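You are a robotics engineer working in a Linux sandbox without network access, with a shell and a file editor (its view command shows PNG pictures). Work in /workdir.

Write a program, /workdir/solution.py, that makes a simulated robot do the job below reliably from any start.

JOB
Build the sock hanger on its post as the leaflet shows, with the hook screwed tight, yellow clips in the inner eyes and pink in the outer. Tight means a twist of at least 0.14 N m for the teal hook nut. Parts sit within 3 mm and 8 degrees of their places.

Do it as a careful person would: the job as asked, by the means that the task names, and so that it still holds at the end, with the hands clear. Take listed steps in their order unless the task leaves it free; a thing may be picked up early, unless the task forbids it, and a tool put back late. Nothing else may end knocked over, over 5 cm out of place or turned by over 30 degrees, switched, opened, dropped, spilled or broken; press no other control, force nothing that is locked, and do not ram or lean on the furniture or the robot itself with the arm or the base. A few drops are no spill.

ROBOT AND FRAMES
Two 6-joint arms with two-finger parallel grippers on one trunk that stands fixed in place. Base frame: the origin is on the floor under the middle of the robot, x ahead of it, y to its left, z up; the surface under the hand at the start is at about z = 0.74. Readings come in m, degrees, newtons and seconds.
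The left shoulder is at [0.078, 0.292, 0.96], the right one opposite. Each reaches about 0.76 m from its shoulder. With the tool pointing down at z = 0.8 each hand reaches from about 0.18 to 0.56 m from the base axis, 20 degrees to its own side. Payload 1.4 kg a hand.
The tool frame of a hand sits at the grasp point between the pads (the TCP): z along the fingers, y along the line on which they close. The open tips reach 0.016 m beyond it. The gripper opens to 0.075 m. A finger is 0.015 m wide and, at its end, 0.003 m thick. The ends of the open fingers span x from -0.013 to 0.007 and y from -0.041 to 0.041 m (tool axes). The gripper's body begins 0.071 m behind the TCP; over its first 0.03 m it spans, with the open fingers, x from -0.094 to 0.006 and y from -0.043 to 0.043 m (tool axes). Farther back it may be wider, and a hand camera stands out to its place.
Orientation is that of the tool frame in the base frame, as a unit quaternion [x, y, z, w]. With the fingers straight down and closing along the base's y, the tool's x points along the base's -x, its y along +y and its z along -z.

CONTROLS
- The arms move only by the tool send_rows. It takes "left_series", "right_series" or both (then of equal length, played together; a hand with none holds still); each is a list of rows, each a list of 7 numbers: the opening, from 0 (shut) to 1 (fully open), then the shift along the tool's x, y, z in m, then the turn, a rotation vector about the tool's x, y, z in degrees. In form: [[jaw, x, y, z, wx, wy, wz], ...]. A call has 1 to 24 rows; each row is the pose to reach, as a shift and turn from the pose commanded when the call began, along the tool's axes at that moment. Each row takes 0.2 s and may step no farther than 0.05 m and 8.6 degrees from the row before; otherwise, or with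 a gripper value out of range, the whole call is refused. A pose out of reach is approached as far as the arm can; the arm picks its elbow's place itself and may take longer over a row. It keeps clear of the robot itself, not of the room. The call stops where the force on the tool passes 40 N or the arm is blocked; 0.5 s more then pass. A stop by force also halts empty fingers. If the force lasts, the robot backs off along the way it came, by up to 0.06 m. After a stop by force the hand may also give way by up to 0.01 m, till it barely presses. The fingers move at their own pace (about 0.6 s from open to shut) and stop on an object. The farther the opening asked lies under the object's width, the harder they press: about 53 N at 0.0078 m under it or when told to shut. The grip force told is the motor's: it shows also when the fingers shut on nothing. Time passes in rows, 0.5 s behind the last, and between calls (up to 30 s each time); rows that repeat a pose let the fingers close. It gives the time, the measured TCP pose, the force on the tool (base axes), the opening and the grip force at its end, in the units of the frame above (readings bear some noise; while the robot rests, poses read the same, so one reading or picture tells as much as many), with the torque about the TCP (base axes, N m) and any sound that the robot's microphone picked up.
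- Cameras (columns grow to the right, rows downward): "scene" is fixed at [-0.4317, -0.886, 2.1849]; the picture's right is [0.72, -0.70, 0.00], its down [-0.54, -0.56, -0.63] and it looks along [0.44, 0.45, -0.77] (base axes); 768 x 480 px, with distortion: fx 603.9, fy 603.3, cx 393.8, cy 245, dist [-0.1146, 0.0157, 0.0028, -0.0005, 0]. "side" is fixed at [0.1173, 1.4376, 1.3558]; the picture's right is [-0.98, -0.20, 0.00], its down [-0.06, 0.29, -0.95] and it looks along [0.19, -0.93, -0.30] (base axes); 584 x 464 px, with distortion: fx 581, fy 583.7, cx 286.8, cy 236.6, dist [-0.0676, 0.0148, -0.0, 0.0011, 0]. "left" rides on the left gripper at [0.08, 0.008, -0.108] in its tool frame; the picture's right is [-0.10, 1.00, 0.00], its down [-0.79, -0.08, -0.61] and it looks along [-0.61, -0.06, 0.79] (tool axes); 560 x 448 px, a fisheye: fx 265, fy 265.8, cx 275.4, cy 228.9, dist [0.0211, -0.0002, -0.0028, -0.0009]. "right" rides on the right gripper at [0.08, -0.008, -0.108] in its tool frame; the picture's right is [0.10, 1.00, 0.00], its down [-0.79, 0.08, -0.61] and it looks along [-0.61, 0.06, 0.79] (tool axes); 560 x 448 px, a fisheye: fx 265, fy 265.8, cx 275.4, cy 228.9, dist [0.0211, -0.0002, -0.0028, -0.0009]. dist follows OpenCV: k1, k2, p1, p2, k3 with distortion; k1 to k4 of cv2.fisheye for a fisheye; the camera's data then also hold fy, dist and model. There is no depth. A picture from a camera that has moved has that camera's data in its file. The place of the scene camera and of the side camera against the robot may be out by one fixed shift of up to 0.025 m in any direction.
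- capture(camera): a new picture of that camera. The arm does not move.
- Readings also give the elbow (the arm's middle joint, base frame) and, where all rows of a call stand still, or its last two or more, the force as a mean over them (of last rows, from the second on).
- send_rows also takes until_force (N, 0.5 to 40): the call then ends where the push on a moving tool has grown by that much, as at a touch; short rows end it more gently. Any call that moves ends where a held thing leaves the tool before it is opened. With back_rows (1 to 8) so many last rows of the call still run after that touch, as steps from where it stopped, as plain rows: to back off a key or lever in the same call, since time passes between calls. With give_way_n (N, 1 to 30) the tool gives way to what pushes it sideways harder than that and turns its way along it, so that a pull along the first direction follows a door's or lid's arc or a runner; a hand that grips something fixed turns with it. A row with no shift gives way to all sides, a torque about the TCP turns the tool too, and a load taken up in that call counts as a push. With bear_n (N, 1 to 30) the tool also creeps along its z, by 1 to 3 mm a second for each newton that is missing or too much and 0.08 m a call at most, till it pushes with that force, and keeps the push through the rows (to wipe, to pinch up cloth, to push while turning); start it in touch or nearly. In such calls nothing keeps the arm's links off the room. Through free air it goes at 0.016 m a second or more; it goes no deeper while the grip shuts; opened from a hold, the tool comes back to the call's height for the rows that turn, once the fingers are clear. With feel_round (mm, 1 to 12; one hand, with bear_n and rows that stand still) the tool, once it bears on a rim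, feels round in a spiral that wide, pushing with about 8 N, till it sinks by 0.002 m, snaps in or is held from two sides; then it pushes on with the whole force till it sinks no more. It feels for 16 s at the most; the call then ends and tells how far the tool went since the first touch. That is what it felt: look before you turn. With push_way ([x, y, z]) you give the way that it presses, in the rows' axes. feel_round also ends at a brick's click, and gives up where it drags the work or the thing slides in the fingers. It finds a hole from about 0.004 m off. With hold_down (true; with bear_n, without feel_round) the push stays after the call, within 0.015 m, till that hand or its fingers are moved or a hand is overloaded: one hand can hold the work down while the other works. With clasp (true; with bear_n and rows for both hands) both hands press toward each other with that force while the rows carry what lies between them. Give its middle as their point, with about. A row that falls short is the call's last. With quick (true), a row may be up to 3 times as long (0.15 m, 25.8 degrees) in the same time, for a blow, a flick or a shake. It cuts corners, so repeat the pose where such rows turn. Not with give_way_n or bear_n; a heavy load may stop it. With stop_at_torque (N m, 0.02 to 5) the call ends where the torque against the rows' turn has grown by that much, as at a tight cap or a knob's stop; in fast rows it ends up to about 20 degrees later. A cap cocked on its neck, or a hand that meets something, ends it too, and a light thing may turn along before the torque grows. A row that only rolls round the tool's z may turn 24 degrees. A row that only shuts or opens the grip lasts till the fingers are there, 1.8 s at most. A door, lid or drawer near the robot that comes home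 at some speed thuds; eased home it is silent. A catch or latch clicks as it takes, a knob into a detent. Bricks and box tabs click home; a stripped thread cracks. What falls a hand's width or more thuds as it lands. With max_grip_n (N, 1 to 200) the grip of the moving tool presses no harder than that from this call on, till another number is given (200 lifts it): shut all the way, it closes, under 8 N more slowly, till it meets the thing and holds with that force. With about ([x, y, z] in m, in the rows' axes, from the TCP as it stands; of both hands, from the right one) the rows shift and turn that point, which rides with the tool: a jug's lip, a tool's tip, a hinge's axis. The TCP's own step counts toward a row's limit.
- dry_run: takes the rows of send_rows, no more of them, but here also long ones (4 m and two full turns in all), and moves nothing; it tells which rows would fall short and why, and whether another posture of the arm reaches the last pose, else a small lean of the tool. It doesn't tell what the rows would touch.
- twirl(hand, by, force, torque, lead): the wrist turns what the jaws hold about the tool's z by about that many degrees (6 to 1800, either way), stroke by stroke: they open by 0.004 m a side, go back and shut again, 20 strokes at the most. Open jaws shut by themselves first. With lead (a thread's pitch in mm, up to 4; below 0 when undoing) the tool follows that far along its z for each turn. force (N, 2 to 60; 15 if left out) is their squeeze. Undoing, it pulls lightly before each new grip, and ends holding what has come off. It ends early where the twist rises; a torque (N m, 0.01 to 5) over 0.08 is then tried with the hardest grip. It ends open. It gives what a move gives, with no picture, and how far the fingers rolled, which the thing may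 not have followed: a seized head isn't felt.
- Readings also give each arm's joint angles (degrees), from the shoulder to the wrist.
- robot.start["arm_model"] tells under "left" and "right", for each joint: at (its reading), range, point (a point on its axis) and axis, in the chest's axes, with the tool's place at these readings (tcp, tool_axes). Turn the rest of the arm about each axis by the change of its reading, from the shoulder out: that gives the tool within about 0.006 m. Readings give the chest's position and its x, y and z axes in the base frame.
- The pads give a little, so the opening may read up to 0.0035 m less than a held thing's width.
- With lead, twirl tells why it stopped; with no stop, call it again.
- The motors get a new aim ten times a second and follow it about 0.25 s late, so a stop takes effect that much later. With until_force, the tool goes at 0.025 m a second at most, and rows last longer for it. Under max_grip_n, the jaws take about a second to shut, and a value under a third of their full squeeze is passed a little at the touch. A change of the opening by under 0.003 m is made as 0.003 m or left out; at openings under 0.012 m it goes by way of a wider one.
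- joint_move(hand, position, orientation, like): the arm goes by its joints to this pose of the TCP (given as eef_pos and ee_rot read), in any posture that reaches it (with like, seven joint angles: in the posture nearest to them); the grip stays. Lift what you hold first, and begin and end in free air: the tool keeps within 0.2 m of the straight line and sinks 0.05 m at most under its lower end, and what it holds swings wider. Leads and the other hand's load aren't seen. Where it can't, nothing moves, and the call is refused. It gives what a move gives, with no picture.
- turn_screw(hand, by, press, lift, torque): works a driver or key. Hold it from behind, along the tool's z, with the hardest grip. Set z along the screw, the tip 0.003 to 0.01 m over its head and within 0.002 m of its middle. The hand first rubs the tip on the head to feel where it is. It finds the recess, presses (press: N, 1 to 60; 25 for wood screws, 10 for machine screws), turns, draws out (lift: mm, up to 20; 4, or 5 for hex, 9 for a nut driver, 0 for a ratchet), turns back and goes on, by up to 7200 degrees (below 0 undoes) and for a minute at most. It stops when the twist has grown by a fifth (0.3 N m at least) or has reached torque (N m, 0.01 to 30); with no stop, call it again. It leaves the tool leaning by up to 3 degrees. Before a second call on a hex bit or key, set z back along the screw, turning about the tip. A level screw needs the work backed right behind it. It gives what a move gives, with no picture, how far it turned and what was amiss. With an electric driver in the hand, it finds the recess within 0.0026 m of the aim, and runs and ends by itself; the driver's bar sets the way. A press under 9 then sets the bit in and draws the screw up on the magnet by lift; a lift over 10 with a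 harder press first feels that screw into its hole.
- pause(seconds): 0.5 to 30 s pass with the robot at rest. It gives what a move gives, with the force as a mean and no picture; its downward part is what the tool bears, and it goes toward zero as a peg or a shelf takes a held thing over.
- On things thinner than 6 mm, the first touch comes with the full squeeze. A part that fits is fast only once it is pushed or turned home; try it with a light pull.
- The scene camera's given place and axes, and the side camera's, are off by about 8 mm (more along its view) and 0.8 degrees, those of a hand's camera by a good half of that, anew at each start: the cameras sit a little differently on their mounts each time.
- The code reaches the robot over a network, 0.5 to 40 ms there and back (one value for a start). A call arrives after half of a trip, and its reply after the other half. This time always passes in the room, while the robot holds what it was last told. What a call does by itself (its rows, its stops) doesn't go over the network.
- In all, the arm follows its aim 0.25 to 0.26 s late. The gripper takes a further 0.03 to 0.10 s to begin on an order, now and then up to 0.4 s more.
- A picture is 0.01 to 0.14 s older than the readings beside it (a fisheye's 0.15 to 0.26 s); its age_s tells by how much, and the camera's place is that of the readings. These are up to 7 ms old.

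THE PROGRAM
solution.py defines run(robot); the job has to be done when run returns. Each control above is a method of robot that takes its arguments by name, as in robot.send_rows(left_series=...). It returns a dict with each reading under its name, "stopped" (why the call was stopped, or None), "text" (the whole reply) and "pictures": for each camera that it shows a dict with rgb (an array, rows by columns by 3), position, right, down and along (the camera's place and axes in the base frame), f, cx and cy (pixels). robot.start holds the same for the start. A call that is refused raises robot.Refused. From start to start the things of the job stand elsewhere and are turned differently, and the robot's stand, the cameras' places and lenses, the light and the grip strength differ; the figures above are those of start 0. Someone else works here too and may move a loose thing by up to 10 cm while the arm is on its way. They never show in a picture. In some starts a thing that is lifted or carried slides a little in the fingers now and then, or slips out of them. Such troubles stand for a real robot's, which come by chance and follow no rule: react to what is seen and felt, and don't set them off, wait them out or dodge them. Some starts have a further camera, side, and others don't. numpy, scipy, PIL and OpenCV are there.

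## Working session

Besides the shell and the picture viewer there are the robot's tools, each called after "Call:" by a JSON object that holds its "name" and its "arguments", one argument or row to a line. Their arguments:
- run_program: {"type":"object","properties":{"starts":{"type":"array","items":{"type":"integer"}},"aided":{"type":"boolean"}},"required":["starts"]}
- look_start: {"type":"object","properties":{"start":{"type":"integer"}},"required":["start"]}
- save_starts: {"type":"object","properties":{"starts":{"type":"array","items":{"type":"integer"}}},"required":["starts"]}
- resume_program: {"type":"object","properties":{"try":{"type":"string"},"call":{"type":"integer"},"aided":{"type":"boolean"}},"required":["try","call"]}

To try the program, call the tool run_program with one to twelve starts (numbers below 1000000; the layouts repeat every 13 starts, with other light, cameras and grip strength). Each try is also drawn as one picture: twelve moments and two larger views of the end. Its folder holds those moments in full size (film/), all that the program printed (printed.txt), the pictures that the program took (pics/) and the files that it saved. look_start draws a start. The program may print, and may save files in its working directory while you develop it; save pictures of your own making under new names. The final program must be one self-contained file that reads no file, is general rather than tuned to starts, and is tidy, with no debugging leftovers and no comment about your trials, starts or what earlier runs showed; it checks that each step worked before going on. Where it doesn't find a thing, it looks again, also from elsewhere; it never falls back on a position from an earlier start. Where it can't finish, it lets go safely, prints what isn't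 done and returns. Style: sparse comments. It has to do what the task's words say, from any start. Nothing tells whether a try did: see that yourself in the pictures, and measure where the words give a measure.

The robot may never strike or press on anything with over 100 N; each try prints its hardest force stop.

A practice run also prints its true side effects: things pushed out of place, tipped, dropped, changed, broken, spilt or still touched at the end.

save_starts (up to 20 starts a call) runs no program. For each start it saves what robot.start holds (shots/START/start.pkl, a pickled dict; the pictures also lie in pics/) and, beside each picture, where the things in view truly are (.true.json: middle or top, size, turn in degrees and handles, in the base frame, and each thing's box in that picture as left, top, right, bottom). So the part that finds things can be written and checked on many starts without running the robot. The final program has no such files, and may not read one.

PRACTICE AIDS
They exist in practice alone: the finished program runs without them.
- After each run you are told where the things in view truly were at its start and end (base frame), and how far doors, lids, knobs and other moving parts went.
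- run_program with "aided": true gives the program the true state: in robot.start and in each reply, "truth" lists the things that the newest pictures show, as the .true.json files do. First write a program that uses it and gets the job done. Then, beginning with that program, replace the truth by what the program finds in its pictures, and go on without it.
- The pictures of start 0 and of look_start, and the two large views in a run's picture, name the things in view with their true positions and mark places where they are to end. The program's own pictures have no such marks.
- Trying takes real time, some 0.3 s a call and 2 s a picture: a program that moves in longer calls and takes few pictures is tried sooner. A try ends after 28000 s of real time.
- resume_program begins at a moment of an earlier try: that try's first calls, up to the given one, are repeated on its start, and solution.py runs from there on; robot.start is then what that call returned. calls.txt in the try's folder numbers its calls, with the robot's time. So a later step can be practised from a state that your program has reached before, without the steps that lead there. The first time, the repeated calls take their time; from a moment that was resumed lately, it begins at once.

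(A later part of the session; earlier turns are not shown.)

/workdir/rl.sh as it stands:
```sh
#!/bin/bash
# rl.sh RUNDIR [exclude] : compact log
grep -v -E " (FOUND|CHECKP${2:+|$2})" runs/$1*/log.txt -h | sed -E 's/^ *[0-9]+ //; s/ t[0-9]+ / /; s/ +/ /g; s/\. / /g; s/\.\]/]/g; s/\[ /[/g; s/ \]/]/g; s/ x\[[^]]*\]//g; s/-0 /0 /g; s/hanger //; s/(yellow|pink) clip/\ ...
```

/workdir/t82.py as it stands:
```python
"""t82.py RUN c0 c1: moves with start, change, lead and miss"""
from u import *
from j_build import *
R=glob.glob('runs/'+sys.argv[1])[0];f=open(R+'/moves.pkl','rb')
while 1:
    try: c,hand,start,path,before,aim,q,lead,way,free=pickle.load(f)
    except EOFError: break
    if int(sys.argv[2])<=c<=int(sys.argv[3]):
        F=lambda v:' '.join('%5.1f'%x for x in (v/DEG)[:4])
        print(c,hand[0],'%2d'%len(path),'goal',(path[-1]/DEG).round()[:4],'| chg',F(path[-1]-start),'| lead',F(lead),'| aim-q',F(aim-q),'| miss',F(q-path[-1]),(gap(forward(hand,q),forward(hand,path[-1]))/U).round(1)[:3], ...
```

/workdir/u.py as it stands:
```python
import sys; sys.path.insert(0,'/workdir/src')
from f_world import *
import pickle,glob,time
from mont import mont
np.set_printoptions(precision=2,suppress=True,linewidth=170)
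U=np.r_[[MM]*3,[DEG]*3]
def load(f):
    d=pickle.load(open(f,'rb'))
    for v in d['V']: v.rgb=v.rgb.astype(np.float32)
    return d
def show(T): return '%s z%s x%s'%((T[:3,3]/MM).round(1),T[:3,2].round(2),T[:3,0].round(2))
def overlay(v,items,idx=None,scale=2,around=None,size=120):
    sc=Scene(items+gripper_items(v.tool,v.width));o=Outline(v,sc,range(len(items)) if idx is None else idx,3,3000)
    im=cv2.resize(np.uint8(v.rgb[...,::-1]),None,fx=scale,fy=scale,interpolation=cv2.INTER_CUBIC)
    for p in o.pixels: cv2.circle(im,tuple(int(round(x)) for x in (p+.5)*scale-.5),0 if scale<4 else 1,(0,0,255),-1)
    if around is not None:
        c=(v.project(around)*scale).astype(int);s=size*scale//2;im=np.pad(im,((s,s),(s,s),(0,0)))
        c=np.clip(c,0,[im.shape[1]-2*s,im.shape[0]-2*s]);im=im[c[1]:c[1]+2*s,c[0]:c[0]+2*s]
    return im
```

```bash
cd /workdir; grep -E "MISHAP|STOPPED|STUCK|PRINT|FINAL|SKEW" runs/041_start2011/log.txt | cut -c1-250; ./rl.sh 041_start2011 "look|TRUTH" | awk '{c=substr($1,2)+0} c>=40' | cut -c1-260 | head -120
```

```text
 227 c48 t111 MISHAP the hand was held up
 323 c63 t153 MISHAP the hand was stopped: None
c40 cf pink 1.00 36 abs 0.00 [-1.2 0.4 0 1.4 -0.9 -0.4]
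c42 cf pink 0.96 27 abs 0.00 [-0.4 0.6 0.2 -11.2 7.8 1.6]
c44 grip 20.1 of 21.2 miss [1 0.8 0.4]
c48 MISHAP the hand was held up
c59 cf pink 0.88 134 abs 0.00 [1.2 -1.7 -2.4 18.7 -14.9 -3.5]
c59 STEP pink [-159.9 -256.1 759.2] z[-0.79 0.61 0.1] right at [-171 -247 770] tilt 34 head -38 c17.7 [-95 -259 817] z[0 0 1]
c63 MISHAP the hand was stopped: None
c68 cf pink 0.96 131 abs 0.00 [-0.1 0 0.2 -3.4 3.8 0.3]
c68 STEP pink [-160 -256 759.3] z[-0.79 0.61 0.1] right at [-144 -268 768] tilt 44 head -38 c21.4 [-134.3 60.4 759.2] z[-0.86 0.5 
c71 cf pink 0.86 32 abs 0.00 [-0.5 0.2 0.5 -5.6 5.8 0.5]
c73 cf pink 0.91 29 abs 0.00 [-0.3 0.5 0 4.3 -3.1 -0.6]
c75 grip 11.6 of 11.0 miss [0.1 -1 0.1]
c78 cf pink 1.00 28 abs 0.00 [1 0 0 5.4 -3.6 -1.6]
c82 cf pink 1.00 26 abs 0.00 [0.5 0.2 0.6 -7.8 3.8 0.2]
c85 cf pink 1.00 27 abs 0.00 [0.4 0.3 0.6 -8.4 4 0.5]
c85 seat [-0.5 -0.4 0.5 -0.4 -0.3 0.1] [-0.7 -0.5 3]
c88 cf pink 0.95 36 abs 0.00 [-0.4 -0.7 0.5 2.5 -0.6 -0.5]
c88 STEP pink [-134.8 59.6 759.7] z[-0.86 0.5 0.12] right at [-148 67 769] tilt 23 head 150 c8.9 [-95 -259 817] z[0 0 1]
c93 cf pink 0.95 75 abs 0.00 [1.2 -1 0.2 2.1 -1.3 -0.3]
c95 cf pink 0.93 84 abs 0.00 [0 0.1 0.3 0.1 0.2 -0]
c97 grip 20.1 of 21.2 miss [0.4 1.8 0.9]
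c99 cf pink 0.95 74 abs 0.00 [0.8 -0.3 0.8 2.6 -1.5 0.1]
c103 ENOUGH
```

```bash
cd /workdir; python3 t82.py 041_start2011 44 103 | cut -c1-220; wc -l src/*.py
```

```text
45 r  4 goal [-19.  11. 167. -38.] | chg  -5.4  -3.7   5.6  -3.0 | lead  -0.2  -0.7   0.5  -0.6 | aim-q  -2.1  -1.4   1.9  -1.9 | miss   1.9   0.7  -1.4   1.3 [ 6.2  3.9 -0.5] T
47 r  4 goal [-19.  -1. 166. -24.] | chg  -1.9 -13.1  -0.3  12.6 | lead  -0.2  -0.7  -0.5   0.5 | aim-q  -2.2 -13.8  -0.9  13.2 | miss   1.9  13.1   0.4 -12.7 [  5.    4.2 -29.2] 
49 r  3 goal [-17.  13. 166. -38.] | chg  -0.0   1.0   0.1  -1.0 | lead  -0.0   0.6   0.5  -0.6 | aim-q  -0.0   1.6   0.6  -1.5 | miss   0.0  -1.0  -0.1   1.0 [ 0.6 -0.2  2.4] T
52 r  4 goal [-14.  -2. 169. -26.] | chg   2.7 -13.7   2.8  11.3 | lead   0.2  -0.7   0.5   0.5 | aim-q   2.8 -14.4   3.3  11.8 | miss  -2.7  13.7  -2.8 -11.3 [ 15.3 -13.1 -22.6] 
54 r  5 goal [-17. -16. 159.  -2.] | chg  -0.0 -28.1  -7.4  35.4 | lead  -0.0  -0.7  -0.5   0.5 | aim-q  -0.2  -0.5  -0.6   0.3 | miss   0.2  -0.3   0.1   0.1 [-0.1  0.8  0.5] 
55 r 11 goal [-27.  20. 108.  58.] | chg -10.7  36.2 -50.8  59.3 | lead  -0.2   0.6  -0.5   0.5 | aim-q  -0.3   0.5  -0.5   0.3 | miss   0.1   0.1  -0.0   0.2 [-0.5  0.7 -0.3] 
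58 r 23 goal [-14.  23. 104.  65.] | chg  13.5   3.2  -3.8   7.0 | lead   0.2   0.6  -0.5   0.5 | aim-q   0.4   0.5  -0.5   0.5 | miss  -0.3   0.1  -0.0   0.0 [-0.5 -1.1 -0.5] 
61 r 20 goal [-18. -18. 149.  19.] | chg  -3.8 -41.2  44.7 -46.5 | lead  -0.2  -0.7   0.5  -0.6 | aim-q  -0.4  -0.4   0.4  -0.5 | miss   0.1  -0.3   0.1  -0.1 [0.5 0.3 0.9] 
62 r  5 goal [-18.  -0. 159. -10.] | chg  -0.1  18.2  10.4 -28.3 | lead  -0.2   0.6   0.5  -0.6 | aim-q  -0.2   6.3   3.4  -9.1 | miss  -0.0  -5.8  -2.9   8.6 [ 3.1 -0.5 22.4] 
64 r 14 goal [-22.  22. 103.  68.] | chg  -4.0  27.9 -53.2  69.2 | lead  -0.2   0.6  -0.5   0.5 | aim-q  -0.5   0.8  -0.7   0.6 | miss   0.2  -0.2   0.2  -0.1 [0.2 1.7 0.2] 
67 r 13 goal [-29.   4. 126.  42.] | chg  -7.4 -18.6  22.7 -26.7 | lead  -0.2  -0.7   0.5  -0.6 | aim-q  -0.4  -0.7   0.5  -0.5 | miss   0.2   0.1  -0.0  -0.0 [ 0.3  0.1 -0.2] 
70 r  7 goal [-18.   7. 162. -30.] | chg  10.9   3.2  36.8 -71.0 | lead   0.2   0.6   0.5  -0.6 | aim-q   0.4   0.3   0.3  -0.5 | miss  -0.2   0.3   0.2  -0.1 [-1.8  0.4 -1.9] 
72 r  3 goal [-19.  12. 160. -30.] | chg  -0.7   4.5  -3.0  -0.7 | lead  -0.3   0.6  -0.5  -0.5 | aim-q   0.2   0.3  -0.7   0.1 | miss  -0.4   0.3   0.2  -0.6 [-0.6 -0.8 -1. ] 
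74 r  3 goal [-20.  17. 158. -34.] | chg  -0.6   5.4  -2.1  -3.1 | lead  -0.3   0.5  -0.6  -0.5 | aim-q  -0.1   0.5  -0.8  -0.1 | miss  -0.2   0.0   0.2  -0.5 [-0.7 -0.6 -0.1] 
76 r  3 goal [-24.  17. 158. -35.] | chg  -3.8  -0.7   0.1  -0.0 | lead  -0.3  -0.7   0.5  -0.5 | aim-q  -0.1  -0.4   0.3  -0.5 | miss  -0.1  -0.3   0.2   0.0 [-0.7 -0.1  0.7] T
77 r  4 goal [-24.   7. 157. -24.] | chg   0.4  -9.1  -1.4  10.5 | lead   0.2  -0.7  -0.6   0.5 | aim-q   0.3  -0.5  -0.8   0.6 | miss  -0.0  -0.2   0.2  -0.2 [-0.4 -0.4  0.6] 
79 r  5 goal [-13.  -2. 164. -19.] | chg  11.1  -9.4   6.7   4.8 | lead   0.2  -0.6   0.5   0.5 | aim-q   0.5  -0.3   0.6  -0.0 | miss  -0.3  -0.3  -0.1   0.5 [-0.4 -0.8  0.8] 
80 r  9 goal [ -3. -29. 139.  35.] | chg  10.4 -25.9 -24.7  53.6 | lead   0.3  -0.6  -0.6   0.4 | aim-q   0.3  -0.9  -0.6   0.5 | miss  -0.1   0.3  -0.0  -0.1 [ 0.6  0.1 -0.7] 
81 r 15 goal [ 46.  27. 123.  19.] | chg  48.1  54.9 -15.6 -16.0 | lead   0.3   0.5  -0.6  -0.5 | aim-q   0.4   0.6  -0.1  -0.3 | miss  -0.1  -0.1  -0.5  -0.2 [2.8 3.4 1.6] 
83 r  3 goal [ 45.  30. 124.  15.] | chg  -0.4   3.0   1.1  -3.6 | lead  -0.3   0.6   0.5  -0.5 | aim-q  -0.1   0.7   0.6  -0.8 | miss  -0.1  -0.2  -0.0   0.3 [-0.  -0.5  0.8] 
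84 r  3 goal [ 45.  31. 124.  13.] | chg   0.4   2.1   0.3  -2.4 | lead   0.3   0.6   0.5  -0.5 | aim-q   0.2   1.0   0.4  -0.9 | miss   0.1  -0.4   0.1   0.4 [-0.6 -0.9  2. ] T
87 r  4 goal [ 49.  27. 124.  21.] | chg   3.5  -4.1  -0.7   7.8 | lead   0.3  -0.6  -0.6   0.4 | aim-q   0.5  -1.0  -0.4   0.4 | miss  -0.2   0.3  -0.1   0.0 [ 0.4 -1.2 -1.4] 
90 r  5 goal [ 49.  16. 117.  38.] | chg   0.0 -11.2  -6.5  17.7 | lead  -0.0  -0.7  -0.6   0.4 | aim-q   0.3  -1.0  -0.6   0.7 | miss  -0.3   0.3   0.1  -0.3 [ 0.7 -1.4 -2. ] 
92 r 26 goal [ 57.  29. 122.  30.] | chg   8.9  12.2   5.4  -8.4 | lead   0.3   0.6   0.5  -0.5 | aim-q   0.3   0.5   0.3  -0.2 | miss  -0.0   0.1   0.2  -0.3 [ 0.2 -0.6 -0.6] 
94 r  3 goal [ 56.  31. 123.  26.] | chg  -1.6   2.3   0.2  -3.0 | lead  -0.3   0.6   0.5  -0.5 | aim-q  -0.2   0.9   0.4  -0.6 | miss  -0.1  -0.4   0.2   0.1 [ 0.4 -0.6  1.6] 
96 r  3 goal [ 55.  33. 123.  23.] | chg  -1.1   2.9   0.2  -3.4 | lead  -0.3   0.6   0.5  -0.5 | aim-q  -0.0   0.9  -0.1   0.0 | miss  -0.2  -0.2   0.6  -0.5 [-0.6 -1.9 -0.8] 
98 r  4 goal [ 54.  28. 123.  28.] | chg  -0.1  -5.0  -0.8   5.8 | lead  -0.0  -0.7  -0.6   0.5 | aim-q   0.0  -1.1  -0.4   0.6 | miss  -0.0   0.4  -0.2  -0.1 [ 0.3  0.4 -1.5] 
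100 r  7 goal [ 54.  13. 112.  55.] | chg   0.0 -15.2 -11.2  26.4 | lead  -0.0  -0.8  -0.6   0.5 | aim-q   0.1  -0.9  -0.4   0.3 | miss  -0.1   0.2  -0.2   0.2 [ 0.5 -0.3 -0.3] 
102 r 28 goal [-41.  14.  99.  72.] | chg -95.7   0.1 -12.8  17.5 | lead  -0.2   0.6  -0.5   0.5 | aim-q  -0.1   0.2  -0.4   0.1 | miss  -0.1   0.5  -0.2   0.3 [-0.9 -0.9 -2.1] 
   184 src/a_geom.py
   162 src/b_solids.py
   136 src/c_models.py
   268 src/d_view.py
    65 src/dbg.py
   218 src/e_arm.py
   279 src/f_world.py
   470 src/g_plan.py
   146 src/h_job.py
   233 src/i_skills.py
   284 src/j_build.py
  2445 total
```

```bash
cd /workdir; cat src/e_arm.py; sed -n '45,64p' runs/041_start2011/calls.txt | cut -c1-200
```

```text
from d_view import *
from dbg import *  # dbg


# ---------------------------------------------------------------- one arm

OPENING = 0.075
FRICTION_LAG = np.radians([0.18, 0.7, 0.5, 0.6, 0.4, 0.35])


class Calibration:
    """Kalman filter for how the tool truly lies against the board, given the joint readings.

    The state holds the shoulder's pose, the joints' offsets, sag and play, and what is left over near the last look.
    """

    LEFT_OVER = spread(0.7, 0.15)

    def __init__(self, hand, board):
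        self.hand, self.shoulder = hand, inv(board) @ frame(SHOULDER[hand])
        self.state = np.r_[np.zeros(12), np.radians([0, 0, 0.3, 0.45, 1, 0, -0.2, -0.05, 0, -0.05, 0, -0.03]), np.zeros(6)]
        self.cover = block_diag(spread(20, (1, 1, 3)), np.diag(np.radians(
            [1, 2, 3, 3, 3, 3, 0.01, 0.15, 0.2, 0.4, 0.7, 0.01, 0.12, 0.06, 0.06, 0.1, 0.12, 0.12]) ** 2), self.LEFT_OVER)

    def base(self):
        return nudged(self.shoulder, self.state[:6]) @ frame(-SHOULDER[self.hand])

    def true_joints(self, q, way):
        q = q + self.state[6:12]
        return q + self.state[12:18] * weight_torques(self.hand, q) + self.state[18:24] * way

    def tool(self, q, way):
        return nudged(self.base() @ forward(self.hand, self.true_joints(q, way)), self.state[24:])

    def rough_joints(self, tools):
        return inverse(self.hand, inv(self.base()) @ tools) - self.state[6:12] - self.state[12:18] * [0, 8, 5, 0.5, 0, 0]

    def bent_joints(self, tools):
        """How the joints truly stand, given that the TCP reads about right in the middle of the workspace."""
        middle = np.radians([0, 35, 85, 55, 0, 0])
        shift = (forward(self.hand, middle) - forward(self.hand, self.true_joints(middle, 0)))[:3, 3]
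        return inverse(self.hand, shifted(inv(self.base()) @ tools, shift))

    def bounded(self, q):
        """Joint readings near the given ones that the arm can take up."""
        for _ in range(3):
            q = np.clip(q, *(LIMITS + [DEG, -DEG]).T)
            true = self.bent_joints(self.tool(q, 0))
            q = q + np.clip(true, *(TRUE_LIMITS + [2 * DEG, -2 * DEG]).T) - true
        return np.clip(q, *(LIMITS + [DEG, -DEG]).T)

    def joints(self, tool, way):
        true = inverse(self.hand, inv(self.base()) @ nudged(tool, -self.state[24:]))
        q = true - self.state[6:12]
        for _ in range(2):
            q = q + true - self.true_joints(q, way)
        return q

    def slopes(self, q, way, point):
        tip, base = self.tool(q, way)[:3, 3], self.base()
        J = np.kron(np.eye(2), base[:3, :3]) @ jacobian(self.hand, self.true_joints(q, way))
        load = weight_torques(self.hand, q + self.state[6:12])
        return lever(point - tip) @ np.hstack([lever(tip - apply(base, SHOULDER[self.hand])), J, J * load, J * way, np.eye(6)])

    def moved(self, angle):
        kept = np.r_[np.ones(24), np.full(6, math.exp(-angle / 0.5) * 0.97)]
        self.state *= kept
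        self.cover *= np.outer(kept, kept)
        self.cover[24:, 24:] += (1 - kept[-1] ** 2) * self.LEFT_OVER

    def board_shift(self, shift, turn):
        """What it adds to the covariance if the board may have slid by so much."""
        to_shoulder = lever(self.shoulder[:3, 3])
        return block_diag(to_shoulder @ spread((shift, shift, 0), (0, 0, turn)) @ to_shoulder.T, np.zeros((24, 24)))

    def board_moved(self, motion):
        self.shoulder, self.state[:6] = inv(motion) @ nudged(self.shoulder, self.state[:6]), 0
        self.cover += self.board_shift(5, 1.2)

    def correct(self, H, step, posterior):
        prior = H @ self.cover @ H.T
        gain = self.cover @ H.T @ np.linalg.inv(prior)
        self.state += gain @ step
        self.cover -= gain @ (prior - posterior) @ gain.T


class Arm:
    def __init__(self, robot, hand):
        self.robot, self.hand = robot, hand
        self.q = read_joints(robot.start, hand)
        self.aim, self.way, self.lag = self.q.copy(), np.zeros(6), np.outer([-1, 1], FRICTION_LAG)
        self.reply, self.jaw, self.width = robot.start, 1.0, robot.start[hand + "_width"]
        self.view = View(robot.start["pictures"][hand])
        self.mount = inv(forward(hand, self.q)) @ self.view.pose
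        self.calibration = Calibration(hand, np.eye(4))
        self.held, self.hold, self.holds, self.grip, self.opening = None, None, [], 0.0, OPENING
        self.spurned, self.astray = [], False

    @property
    def tool(self):
        return self.calibration.tool(self.q, self.way)

    @property
    def gripping(self):
        return self.width > max(self.grip - 5 * MM, 2.5 * MM)

    def carry_along(self):
        if self.held:
            self.held.pose = self.tool @ self.hold

    def reading(self, name):
        return np.array(self.reply[f"{self.hand}_{name}"])

    def note(self, reply):
        q = read_joints(reply, self.hand)
        if abs(q - self.q).max() > 0.05 * DEG:
            self.calibration.moved(np.linalg.norm(q - self.q))
        self.reply, self.q, self.width = reply, q, reply[self.hand + "_width"]
        self.carry_along()

    def picture(self):
        view = View(self.robot.capture(camera=self.hand)["pictures"][self.hand])
        view.pose, view.mount, view.width = self.tool @ self.mount, self.mount, self.width
        return view

    def send(self, aims, **options):
        """Plays commanded joint angles as rows; False if the call was stopped."""
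        poses = inv(forward(self.hand, self.aim)) @ forward(self.hand, np.array(aims))
        rows = np.column_stack([np.full(len(poses), self.jaw), poses[:, :3, 3], rotvec(poses[:, :3, :3]) / DEG])
        self.note(self.robot.send_rows(**{self.hand + "_series": rows.tolist()}, **options))
        self.aim = np.array(aims[-1])
        self.astray |= "out of reach" in self.reply["text"]
        if self.reply["stopped"]:
            self.relax()
        return not self.reply["stopped"]

    def relax(self):
        """Commands the pose that the arm has, so that it stops pressing and its command is known again."""
        reply, self.aim, self.astray = self.reply, self.q.copy(), True
        pose = forward(self.hand, self.aim)
        with contextlib.suppress(self.robot.Refused):
            self.note(self.robot.joint_move(hand=self.hand, position=pose[:3, 3].tolist(), like=list(reply[self.hand + "_joint angles"]),
                                            orientation=Rotation.from_matrix(pose[:3, :3]).as_quat().tolist()))
            self.astray = False
        self.reply = {**self.reply, "stopped": reply["stopped"], "text": reply["text"]}

    def short_steps(self, start, end):
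        step = gap(forward(self.hand, end), forward(self.hand, start))
        if np.linalg.norm(step[:3]) < 0.049 and np.linalg.norm(step[3:]) < 8.5 * DEG and abs(end - start).max() < 20 * DEG:
            return [end]
        return self.short_steps(start, (start + end) / 2) + self.short_steps((start + end) / 2, end)

    def follow(self, path, free=True, **options):
        """Runs through joint readings, leading each joint by its friction; False if it didn't get there."""
        aims, last, way = [self.aim], self.q, np.zeros(6)
        path = np.clip(path, *LIMITS.T)
        for q in path:
            moving = abs(q - last) > 0.06 * DEG
            way, last = np.where(moving, np.sign(q - last), way), np.where(moving, q, last)
            aims += self.short_steps(aims[-1], q + self.lead(way))
        self.way = np.where(way == 0, self.way, way)
        aims += aims[-1:]
        start, before = self.q, self.aim.copy()  # dbg
        if not all(self.send(aims[i:i + 24], **options) for i in range(1, len(aims), 24)):
            return False
        record(self.hand, start, np.array(path), before, self.aim.copy(), self.q.copy(), self.lead(way), way, free)  # dbg
        miss = gap(forward(self.hand, self.q), forward(self.hand, path[-1]))
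        if free and (np.linalg.norm(miss[:3]) > 16 * MM or np.linalg.norm(miss[3:]) > 3.5 * DEG):
            self.spurned.append(self.calibration.tool(path[-1], self.way))
            self.relax()
            return False
        if self.astray:
            self.relax()
        elif free and len(path) > 2:
            joints = np.nonzero(abs(path[-1] - path[-3]) > 0.5 * DEG)[0]
            self.lag[(way[joints] > 0).astype(int), joints] += 0.12 * np.clip(path[-1] - self.q, -0.5 * DEG, 0.5 * DEG)[joints]
        return True

    def lead(self, way):
        return np.where(way > 0, self.lag[1], self.lag[0]) * abs(way)

    def sweep(self, goal, pace=1.0):
        """Goes to joint readings on a straight line among the joints."""
        poses = forward(self.hand, np.linspace(self.q, goal, 9))
        steps = np.array([gap(b, a) for a, b in zip(poses, poses[1:])])
        length = np.maximum(np.linalg.norm(steps[:, :3], axis=1) / 0.04, np.linalg.norm(steps[:, 3:], axis=1) / (7.5 * DEG))
        count = 1 + int(8 * length.max() / pace)
        shares = np.interp(np.arange(1, count + 3), [0, 1, count + 1, count + 2], [0, 0.3, count - 0.3, count]) / count
        return self.follow(self.q + shares[:, None] * (goal - self.q))

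    def glide(self, goal, pace=8 * MM, free=True, **options):
        """Takes the tool straight to a pose."""
        step = gap(self.tool, goal)
        count = max(3, math.ceil(max(np.linalg.norm(step[:3]), np.linalg.norm(step[3:]) * 0.1) / pace))
        change = self.calibration.joints(goal, self.way) - self.calibration.joints(nudged(goal, step * 0.2), self.way)
        way = np.where(abs(change) > 0.012 * DEG, np.sign(change), self.way)
        rests = (1 + np.cos(np.arange(1, count + 1) / count * math.pi)) / 2
        return self.follow([self.calibration.joints(nudged(goal, step * rest), way) for rest in rests], free, **options)

    def shove(self, goal):
        """Takes the tool sideways to a pose against a small resistance; the soft joints need an aim beyond it."""
        way, beyond = unit((goal - self.tool)[:3, 3] * [1, 1, 0]), 0.0
        for _ in range(10):
            self.glide(shifted(goal, beyond * way), free=False)
            left = (goal - self.tool)[:3, 3] @ way
            log("   shove %.1f left %.1f" % (beyond / MM, left / MM), (goal - self.tool)[:3, 3] / MM, self.reading("contact_force"), hanger())  # dbg
            beyond += max(0.8 * left, MM)
            if left < 0.5 * MM or beyond > 30 * MM:
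                break

    def trace(self, tools, free=True, **options):
        """Takes the tool through poses."""
        return self.follow([self.calibration.joints(tool, self.way) for tool in tools], free, **options)

    def set_jaw(self, width, **options):
        jaw, self.jaw = self.jaw, float(np.clip(width / OPENING, 0, 1))
        if jaw != self.jaw:
            self.send([self.aim], **options)
45 108.8 s send_rows
46 109.5 s joint_move
47 110.3 s send_rows
48 111.0 s joint_move
49 121.1 s send_rows
50 121.8 s joint_move
51 122.8 s send_rows
52 123.5 s send_rows
53 124.3 s joint_move
54 126.3 s send_rows
55 129.2 s send_rows
56 130.2 s send_rows
57 130.2 s capture
58 135.7 s send_rows
59 135.7 s capture
60 146.0 s send_rows
61 151.0 s send_rows
62 152.3 s send_rows
63 153.1 s joint_move
64 156.7 s send_rows
```

```bash
cd /workdir; cat src/h_job.py src/i_skills.py
```

```text
from g_plan import *
from dbg import *  # dbg


# ---------------------------------------------------------------- seeing and moving

PARKED = {"left": np.radians([50, 5, 88, 78, 0, 0]), "right": np.radians([-50, 5, 88, 78, 0, 0])}
SURVEY = np.array([(-40, -330, 770), (-40, -200, 770), (-70, 260, 760), (50, 350, 760)]) * MM
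SEARCH = np.array([(x, y, 760) for y in (370, 190, 0, -190, -370) for x in (-120, 90)]) * MM
BOARD_SLIDES = ((0.1, 0.02), (6, 1.5))
AROUND_SPOT = np.array([(x, y, 0) for x in (-50, -15, 15, 50) for y in (-40, 0, 40)]) * MM


class Mishap(Exception):
    pass


class Worker:
    """Finds the board and the parts, and moves the hands among them."""

    def __init__(self, robot):
        self.robot, self.world = robot, World()
        self.arms = [Arm(robot, hand) for hand in HANDS]
        self.planner = Planner(self.world, self.arms)

    def park(self, arm):
        if abs(arm.q - PARKED[arm.hand]).max() > 4 * DEG:
            self.travel(arm, PARKED[arm.hand])

    def travel(self, arm, joints):
        corners = self.planner.route(arm, joints)
        if corners is None:
            raise Mishap("no clear way for the hand")
        for corner in corners:
            if not arm.sweep(corner, 0.7 if arm.held else 1.0):
                raise Mishap(f"the hand was stopped: {arm.reply['stopped']}")

    def go(self, arm, joints):
        self.park(self.arms[arm is self.arms[0]])
        self.travel(arm, joints)

    def look(self, arm, view=None, start=None):
        """A picture whose camera is placed against the board; it also corrects the arm's calibration."""
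        view, calibration = view or arm.picture(), arm.calibration
        view.mount, prior = arm.mount, arm.tool @ arm.mount
        H = calibration.slopes(arm.q, arm.way, prior[:3, 3])
        fits = []
        for slide in BOARD_SLIDES:
            view.pose = prior
            arm.carry_along()
            cover = H @ (calibration.cover + calibration.board_shift(*slide)) @ H.T
            span = np.clip(800 * math.sqrt(np.trace(cover[:3, :3]) / 0.2 ** 2 + np.trace(cover[3:, 3:])), 9, 30)
            fits.append(self.world.place_camera(view, prior, cover, arm.held, start=start, spans=(round(span), 6, 3)[start is not None:]))
            log("look", arm.hand[0], "%.2f" % fits[-1].share, fits[-1].count, "span %d" % span, gap(fits[-1].pose @ inv(arm.mount), arm.tool) / U)  # dbg
            if fits[0].share > 0.65 or fits[0].total < 100:
                break
        slid = int(fits[-1].share > max(fits[0].share + 0.15, 0.65))
        fit = fits[slid]
        view.placed = fit.share > 0.5 and fit.count > 20
        if view.placed:
            for other in self.arms:
                other.calibration.cover += other.calibration.board_shift(*BOARD_SLIDES[slid])
            calibration.correct(H, gap(fit.pose, prior), fit.cover)
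        view.pose = arm.tool @ arm.mount
        arm.carry_along()
        view.balance(arm.view, self.world.items())
        arm.view = view
        self.world.note_table(view)
        keep(view, self.world)  # dbg
        return view

    def wake(self):
        """Calibrates each hand's camera on its fingers and finds the board with it."""
        for arm in self.arms:
            tool = forward(arm.hand, arm.q)
            if tool[2, 3] < 0.97:
                arm.sweep(inverse(arm.hand, shifted(tool, [-0.02, 0, 0.99 - tool[2, 3]])))
        self.arms[0].sweep(PARKED["left"])
        board, cover = frame([0.48, -0.2, 0]), spread((70, 90, 8), (1, 1, 5))
        for arm, sides in zip(self.arms[::-1], ((-0.3, -0.18, -0.4), (0.08, 0.2, 0.03))):
            for y in sides:
                arm.sweep(inverse(arm.hand, tool_pose([0.36, y, 0.97], 0, 5 * DEG)))
                views = []
                for width in (12 * MM, 40 * MM, OPENING):
                    arm.set_jaw(width)
                    views.append(arm.picture())
                arm.mount = find_mount(views).pose
                arm.calibration = Calibration(arm.hand, board)
                arm.calibration.cover[:6, :6] = cover
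                if self.find_board(arm, views[-1]):
                    break
            else:
                raise Mishap("the work board was not found")
            board, cover = inv(arm.calibration.base()), spread((30, 30, 8), (1, 1, 5))
            arm.sweep(PARKED[arm.hand])

    def find_board(self, arm, view):
        view.mount, view.pose = arm.mount, arm.tool @ arm.mount
        H = arm.calibration.slopes(arm.q, arm.way, view.pose[:3, 3])
        rough, fits = rough_camera(view, H @ arm.calibration.cover @ H.T, self.world.rng), []
        for shift in sorted(range(-280, 281, 35), key=abs):
            fits.append(self.world.place_camera(view, shifted(rough, shift * MM * EY), spread(12, 2.5)))
            if fits[-1].share > 0.65 and fits[-1].count > 150:
                break
        best = max(fits, key=lambda fit: fit.share * (fit.count > 150))
        log("board", [round(f.share, 2) for f in fits], best.count)  # dbg
        return best.share > 0.55 and self.look(arm, view, best.pose).placed

    def inspect(self, points, count, lowest=0.865):
        """Pictures of some points from different sides."""
        views, arms = [], self.arms
        for _ in range(count + 3):
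            arm, joints = self.planner.viewpoint(arms, points, views, lowest)
            with contextlib.suppress(Mishap):
                if arm and len(views) < count:
                    arms = [arm]
                    self.go(arm, joints)
                    arm.set_jaw(OPENING)
                    views.append(self.look(arm))
            if len(views) == count:
                break
        return views

    def discover(self, views):
        for kind in KINDS:
            while views and self.world.missing(kind):
                fit = self.world.search(kind, views)
                if fit is None:
                    break
                self.world.parts.append(Part(kind, supported(kind, fit.pose, fit.cover), fit.cover))
                log("FOUND", kind.name, show(fit.pose), "%.2f" % fit.share, fit.count)  # dbg

    def survey(self, near=None):
        """Looks over the board, first round a given point, until every part is found."""
        rounds = [SURVEY] + [[spot] for spot in SEARCH]
        if near is not None:
            rounds.insert(0, [np.r_[near[:2], min(near[2], 0.8)]])
        views = []
        for spots in rounds:
            new = [view for spot in spots for view in self.inspect(spot + AROUND_SPOT, 2 if len(spots) > 1 else 3)]
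            if not any(view.placed for view in new):
                self.wake()
            views += [view for view in new if view.placed]
            self.discover(views[-max(len(new), 6):])
            if not any(map(self.world.missing, KINDS)):
                return
from h_job import *


# ---------------------------------------------------------------- taking and putting

PIVOT, SWING = placed(-20, 200, 0), 10 * DEG
PADS = placed(-2, 0, 8)
FIRM, ASKEW = spread((1.2, 0.4, 1.2), (1.2, 2.2, 1.2)), spread((5, 0.6, 5), (4, 12, 4))


def unspun(kind, pose, like):
    """The pose of a round part, turned about its own axis to be like another."""
    return frame(pose[:3, 3], along(pose[:3, 2], like[:3, 0])) if kind.round else pose


def nearest(poses, pose):
    return poses[np.linalg.norm((poses - pose)[:, :3, 3], axis=1).argmin()]


class Handler(Worker):
    """Takes parts and puts them down, watching each step."""

    swung = 0.0

    def confirm(self, part, views, prior, cover, spans=(12, 6, 3), least=0.55):
        """Fits a part near a pose; None if the pictures show that it isn't there."""
        kind = part.kind
        fit = self.world.fit(kind, views, prior, cover, part, spans=spans)
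        absence = self.world.absence(kind, views, fit.pose, part)
        log("confirm", kind.name, "%.2f" % fit.share, fit.count, "abs %.2f" % absence, gap(fit.pose, prior) / U)  # dbg
        plain = fit.share > 0.75 and fit.count > 30
        least = 0.35 if absence < 0.05 else least
        return fit if absence < (0.4 if plain else 0.15) and (fit.share > least or fit.total < 16) else None

    def refit(self, part, views, shift=0.8, turn=0.8):
        fit = self.confirm(part, views, part.pose, part.cover + doubt(part.kind, part.pose, shift, turn))
        if fit is None:
            raise Mishap(f"the {part.kind.name} is not where it was")
        part.pose, part.cover = supported(part.kind, fit.pose, fit.cover), fit.cover
        return fit

    def watch_hold(self, arm, free=True):
        """Looks at the board and at the part in the fingers: held as before, sagged by its weight, or knocked askew."""
        part, before, view = arm.held, arm.view.tool, self.look(arm)
        kind, pads = part.kind, arm.tool @ PADS
        if not arm.gripping:
            raise Mishap(f"the {kind.name} slipped out")
        downs = -np.array([before[2, :3], pads[2, :3]]) * [1, 0, 1]
        levers = np.cross(apply(inv(PADS) @ arm.holds[0], kind.centre), downs) * EY
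        sags = block_diag(5 * MM * downs, 8 * DEG * np.clip(levers / (15 * MM), -1, 1))
        guesses = [(hold, np.zeros(6), FIRM, 10, 0) for hold in arm.holds]
        guesses.append((arm.holds[0], sags.sum(0) / 2, FIRM + sags.T @ sags / 2, 16, 1.5))
        found = []
        for hold, step, cover, span, penalty in guesses + [(arm.holds[0], np.zeros(6), ASKEW, 30, 5)] * free:
            pose = arm.tool @ hold
            to_board = lever(pose[:3, 3] - pads[:3, 3]) @ np.kron(np.eye(2), pads[:3, :3])
            pose, cover = nudged(pose, to_board @ step), to_board @ cover @ to_board.T + doubt(kind, pose, 0, 0)
            fit = all(cost > 2 + penalty for cost, _, _ in found) and self.confirm(part, [view], pose, cover, (span, 6, 3), 0.35)
            if fit:
                fitted = unspun(kind, fit.pose, pose)
                strain = gap(fitted, pose) @ np.linalg.solve(cover, gap(fitted, pose)) / 2
                cost = min(20, 0.6 * fit.total) * (1 - fit.share) + strain + penalty
                found.append((cost, fitted, inv(arm.tool) @ fitted if penalty else hold))
        if not found:
            raise Mishap(f"the {kind.name} is askew in the fingers")
        _, part.pose, hold = min(found, key=lambda option: option[0])
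        hold is arm.holds[0] or log("SLID", gap(hold, arm.holds[0]) / U, [round(f[0], 1) for f in found])  # dbg
        arm.hold = inv(arm.tool) @ part.pose
        arm.holds = [hold] if hold is arm.holds[-1] else [hold, arm.holds[-1]]
        truth(part)  # dbg
        return view

    def reach(self, arm, tool, **options):
        if not arm.glide(tool, **options):
            raise Mishap("the hand was held up")

    def take(self, part, step):
        arm, planned = step.arm, part.pose
        self.park(self.arms[arm is self.arms[0]])
        arm.set_jaw(step.opening)
        self.travel(arm, arm.calibration.joints(step.tool @ BACK, arm.way))
        for back in (16, 0, 10, 0, 0):
            self.refit(part, [self.look(arm)])
            tool = unspun(part.kind, part.pose, planned) @ inv(planned) @ step.tool
            self.reach(arm, tool @ placed(0, 0, -back))
            miss = apply(inv(tool), arm.tool[:3, 3])
            if np.linalg.norm(miss * [1, 0.5, 1]) < 2.2 * MM:
                break
        if np.linalg.norm(miss) > 5 * MM:
            raise Mishap("the hand was held up")
        arm.opening = step.opening
        arm.set_jaw(0)
        log("grip", "%.1f of %.1f" % (arm.width / MM, step.width / MM), "miss", miss / MM)  # dbg
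        if not max(3 * MM, step.width - 6 * MM) < arm.width < step.width + 4 * MM:
            raise Mishap(f"the {part.kind.name} was not caught")
        arm.held, arm.grip = part, arm.width
        turn = inv(unspun(part.kind, part.pose, planned)) @ part.pose
        arm.hold = frame(miss * [-1, 0, -1]) @ step.hold @ turn
        arm.holds, start = [arm.hold], arm.tool
        for move in step.way_out:
            self.reach(arm, nudged(start, move), free=move is step.way_out[-1])
        self.watch_hold(arm)

    def line_up(self, arm, station, place, aside):
        """Lowers the held part to just over its place, checking it at each entry height; False if it slid or missed the hole."""
        part, hold, clip, shares = arm.held, arm.hold, arm.held.kind in CLIPS, [0]
        for height in station.entries:
            offset = (height + 2.5) * MM * EZ + aside * (height > 30)
            for tries in (2, 1, 0):
                arrived = arm.glide(shifted(station.pose @ place, offset) @ inv(arm.hold))
                pressing = clip and arm.reading("contact_force")[2] > 3.2
                view = self.watch_hold(arm, not clip or height == station.entries[0])
                if station.host:
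                    shares.append(0)
                    with contextlib.suppress(Mishap):
                        shares[-1] = self.refit(station.host, [view], 0.3, (0.2, 0.2, 0.5)).share
                    pressing |= shares[-1] < max(0.3, min(0.75, max(shares) - 0.2))
                miss = apply(part.pose - station.pose @ place, -height * MM * EZ * clip) - offset
                log("line", height, miss / MM, gap(part.pose, station.pose @ place)[3:5] / DEG, "PRESSING" * int(pressing))  # dbg
                if not arrived or pressing or miss[2] > 6 * MM or apart(part.kind, hold, arm.hold) > 6 * MM:
                    return False
                if np.linalg.norm(miss[:2]) < ({60: 2, 46: 6}.get(height, 0.9) + 2 * (not tries)) * MM:
                    break
                if not tries:
                    return False
                self.reach(arm, shifted(station.pose @ place, offset + 9.5 * MM * EZ) @ inv(arm.hold))
        return True

    def put(self, arm, station):
        """Lowers the held part into a station; a clip that meets the rim is tried a little nearer and farther."""
        part, clip = arm.held, arm.held.kind in CLIPS
        snug = station.entries and not clip
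        for aside in np.array([0, 0, 4, -4, 0]) * MM:
            pose, hold = self.planner.best_pose(arm, station), arm.hold
            if pose is None:
                break
            place = inv(station.pose) @ pose
            self.travel(arm, arm.calibration.joints(shifted(pose, station.rise) @ inv(hold), arm.way))
            view = self.watch_hold(arm)
            if apart(part.kind, hold, arm.hold) > 6 * MM:
                continue
            if self.line_up(arm, station, place, aside * unit((pose - view.pose)[:3, 3] * [1, 1, 0])):
                pose = station.pose @ place
                if not station.entries:
                    self.reach(arm, shifted(pose, 9 * MM * EZ) @ inv(arm.hold))
                arm.glide(shifted(pose, (1 if station.host else -1.5) * MM * EZ) @ inv(arm.hold), pace=5 * MM, free=False)
                self.watch_hold(arm, not clip)
                log("seat", gap(part.pose, pose) / U, arm.reading("contact_force"))  # dbg
                x, y, z = (part.pose - pose)[:3, 3] / MM
                if (math.hypot(x, y) < 2.5 and (z < 2.5 or part.kind is NUT)) if snug else z < 7:
                    return self.let_go(arm, self.square(arm, station.host) if station.host and part.kind is OUTER_CLIP else pose)
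            self.reach(arm, shifted(arm.tool, (pose[2, 3] + station.rise[2] - part.pose[2, 3]) * EZ))
        raise Mishap(f"the {part.kind.name} did not go in")

    def square(self, arm, host):
        """Swings an arm by its outer clip to both ends of the hub's play, which centres it in its slot, then to the middle."""
        clip, host.pose = arm.held, host.face_up
        slot, turned = nearest(ARM_PLACES, host.pose), clip.pose[:3, :3]
        eye = (slot @ EYES[OUTER_CLIP])[:3, 3]
        for angle in (HUB_PLAY + EYE_PLAY, -HUB_PLAY - EYE_PLAY, EYE_PLAY, 0):
            arm.shove(frame(apply(spin(EZ, angle), eye) + MM * EZ, turned) @ inv(arm.hold))
            log("square %.1f" % (angle / DEG), (clip.pose[:3, 3] - apply(spin(EZ, angle), eye)) / MM, arm.reading("contact_force"), hanger())  # dbg
        host.pose, host.cover = slot, spread(0.5, (0.2, 0.2, 1))
        return frame(eye, along(EZ, turned[:, 0]))

    def set_down(self, arm):
        """Lays the held part on the mat, however it is held."""
        tool = self.planner.landing(arm)
        if tool is None:
            raise Mishap(f"there is no room to put the {arm.held.kind.name} down")
        self.travel(arm, arm.calibration.joints(shifted(tool, 40 * MM * EZ), arm.way))
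        self.look(arm)
        arm.glide(tool, pace=5 * MM, free=False)
        self.let_go(arm, arm.tool @ arm.hold)

    def let_go(self, arm, pose):
        part, arm.held = arm.held, None
        arm.set_jaw(arm.opening)
        part.pose, part.cover = pose, doubt(part.kind, pose, (0.8, 0.8, 2.5), 1.5)
        self.reach(arm, arm.tool @ BACK)
        self.refit(part, [self.look(arm)])
        truth(part)  # dbg

    def put_away(self, arm):
        """Hangs a held clip in a rack if the hold allows it; otherwise lays the part on the mat."""
        part = arm.held
        stows = sorted(self.planner.stows(part), key=lambda stow: stow.cost) if part.kind in CLIPS else []
        stow = next((stow for stow in stows if self.planner.best_pose(arm, stow) is not None), None)
        if stow:
            with contextlib.suppress(Mishap):
                self.put(arm, stow)
        if arm.held and arm.gripping:
            self.set_down(arm)

    def swing_board(self, angle):
        """Turns the board by its near rack, which draws the right end nearer or takes it back."""
        motions = PIVOT @ spin(EZ, np.linspace(0, -angle, 14)) @ inv(PIVOT)
        tools = [tool_pose(np.array([RACKS[0], -335, DECK + 5]) * MM, turn * DEG, pitch * DEG) for turn in (-90, 90) for pitch in (0, 15, 30)]
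        arm, tool = min(itertools.product(self.arms, tools), key=lambda pair: stance_cost(pair[0], motions @ pair[1]).sum())
        arm.opening = 55 * MM
        arm.set_jaw(arm.opening)
        self.go(arm, arm.calibration.joints(tool @ BACK, arm.way))
        self.look(arm)
        self.reach(arm, tool)
        arm.set_jaw(0)
        if not 22 * MM < arm.width < 32 * MM:
            raise Mishap("the rack was not caught")
        start = arm.tool
        arm.trace(motions @ start, free=False)
        arm.relax()
        motion = nudged(start, gap(arm.tool, start) * LEVEL) @ inv(start)
        self.swung -= heading(motion)
        for each in self.arms:
            each.calibration.board_moved(motion)
        arm.set_jaw(arm.opening)
        self.reach(arm, shifted(arm.tool, 40 * MM * EZ))
        self.inspect(SURVEY[1] + AROUND_SPOT, 2)

    def free_hands(self):
        """After a mishap: puts down what is still held, opens the fingers and draws back."""
        for arm in self.arms:
            if arm.held and np.linalg.norm((PLACES[arm.held.kind] - arm.held.pose)[:, :3, 3], axis=1).min() < 7 * MM:
                arm.held = None
            if arm.held and arm.gripping:
                with contextlib.suppress(Mishap):
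                    self.put_away(arm)
            if arm.held and arm.gripping:
                arm.glide(self.planner.lowered(arm), pace=5 * MM, free=False)
            arm.held = None
            if arm.jaw == 0:
                arm.set_jaw(arm.opening)
            if self.planner.room(arm.tool, arm.width, far=20 * MM) < 15 * MM:
                arm.glide(arm.tool @ BACK)
```

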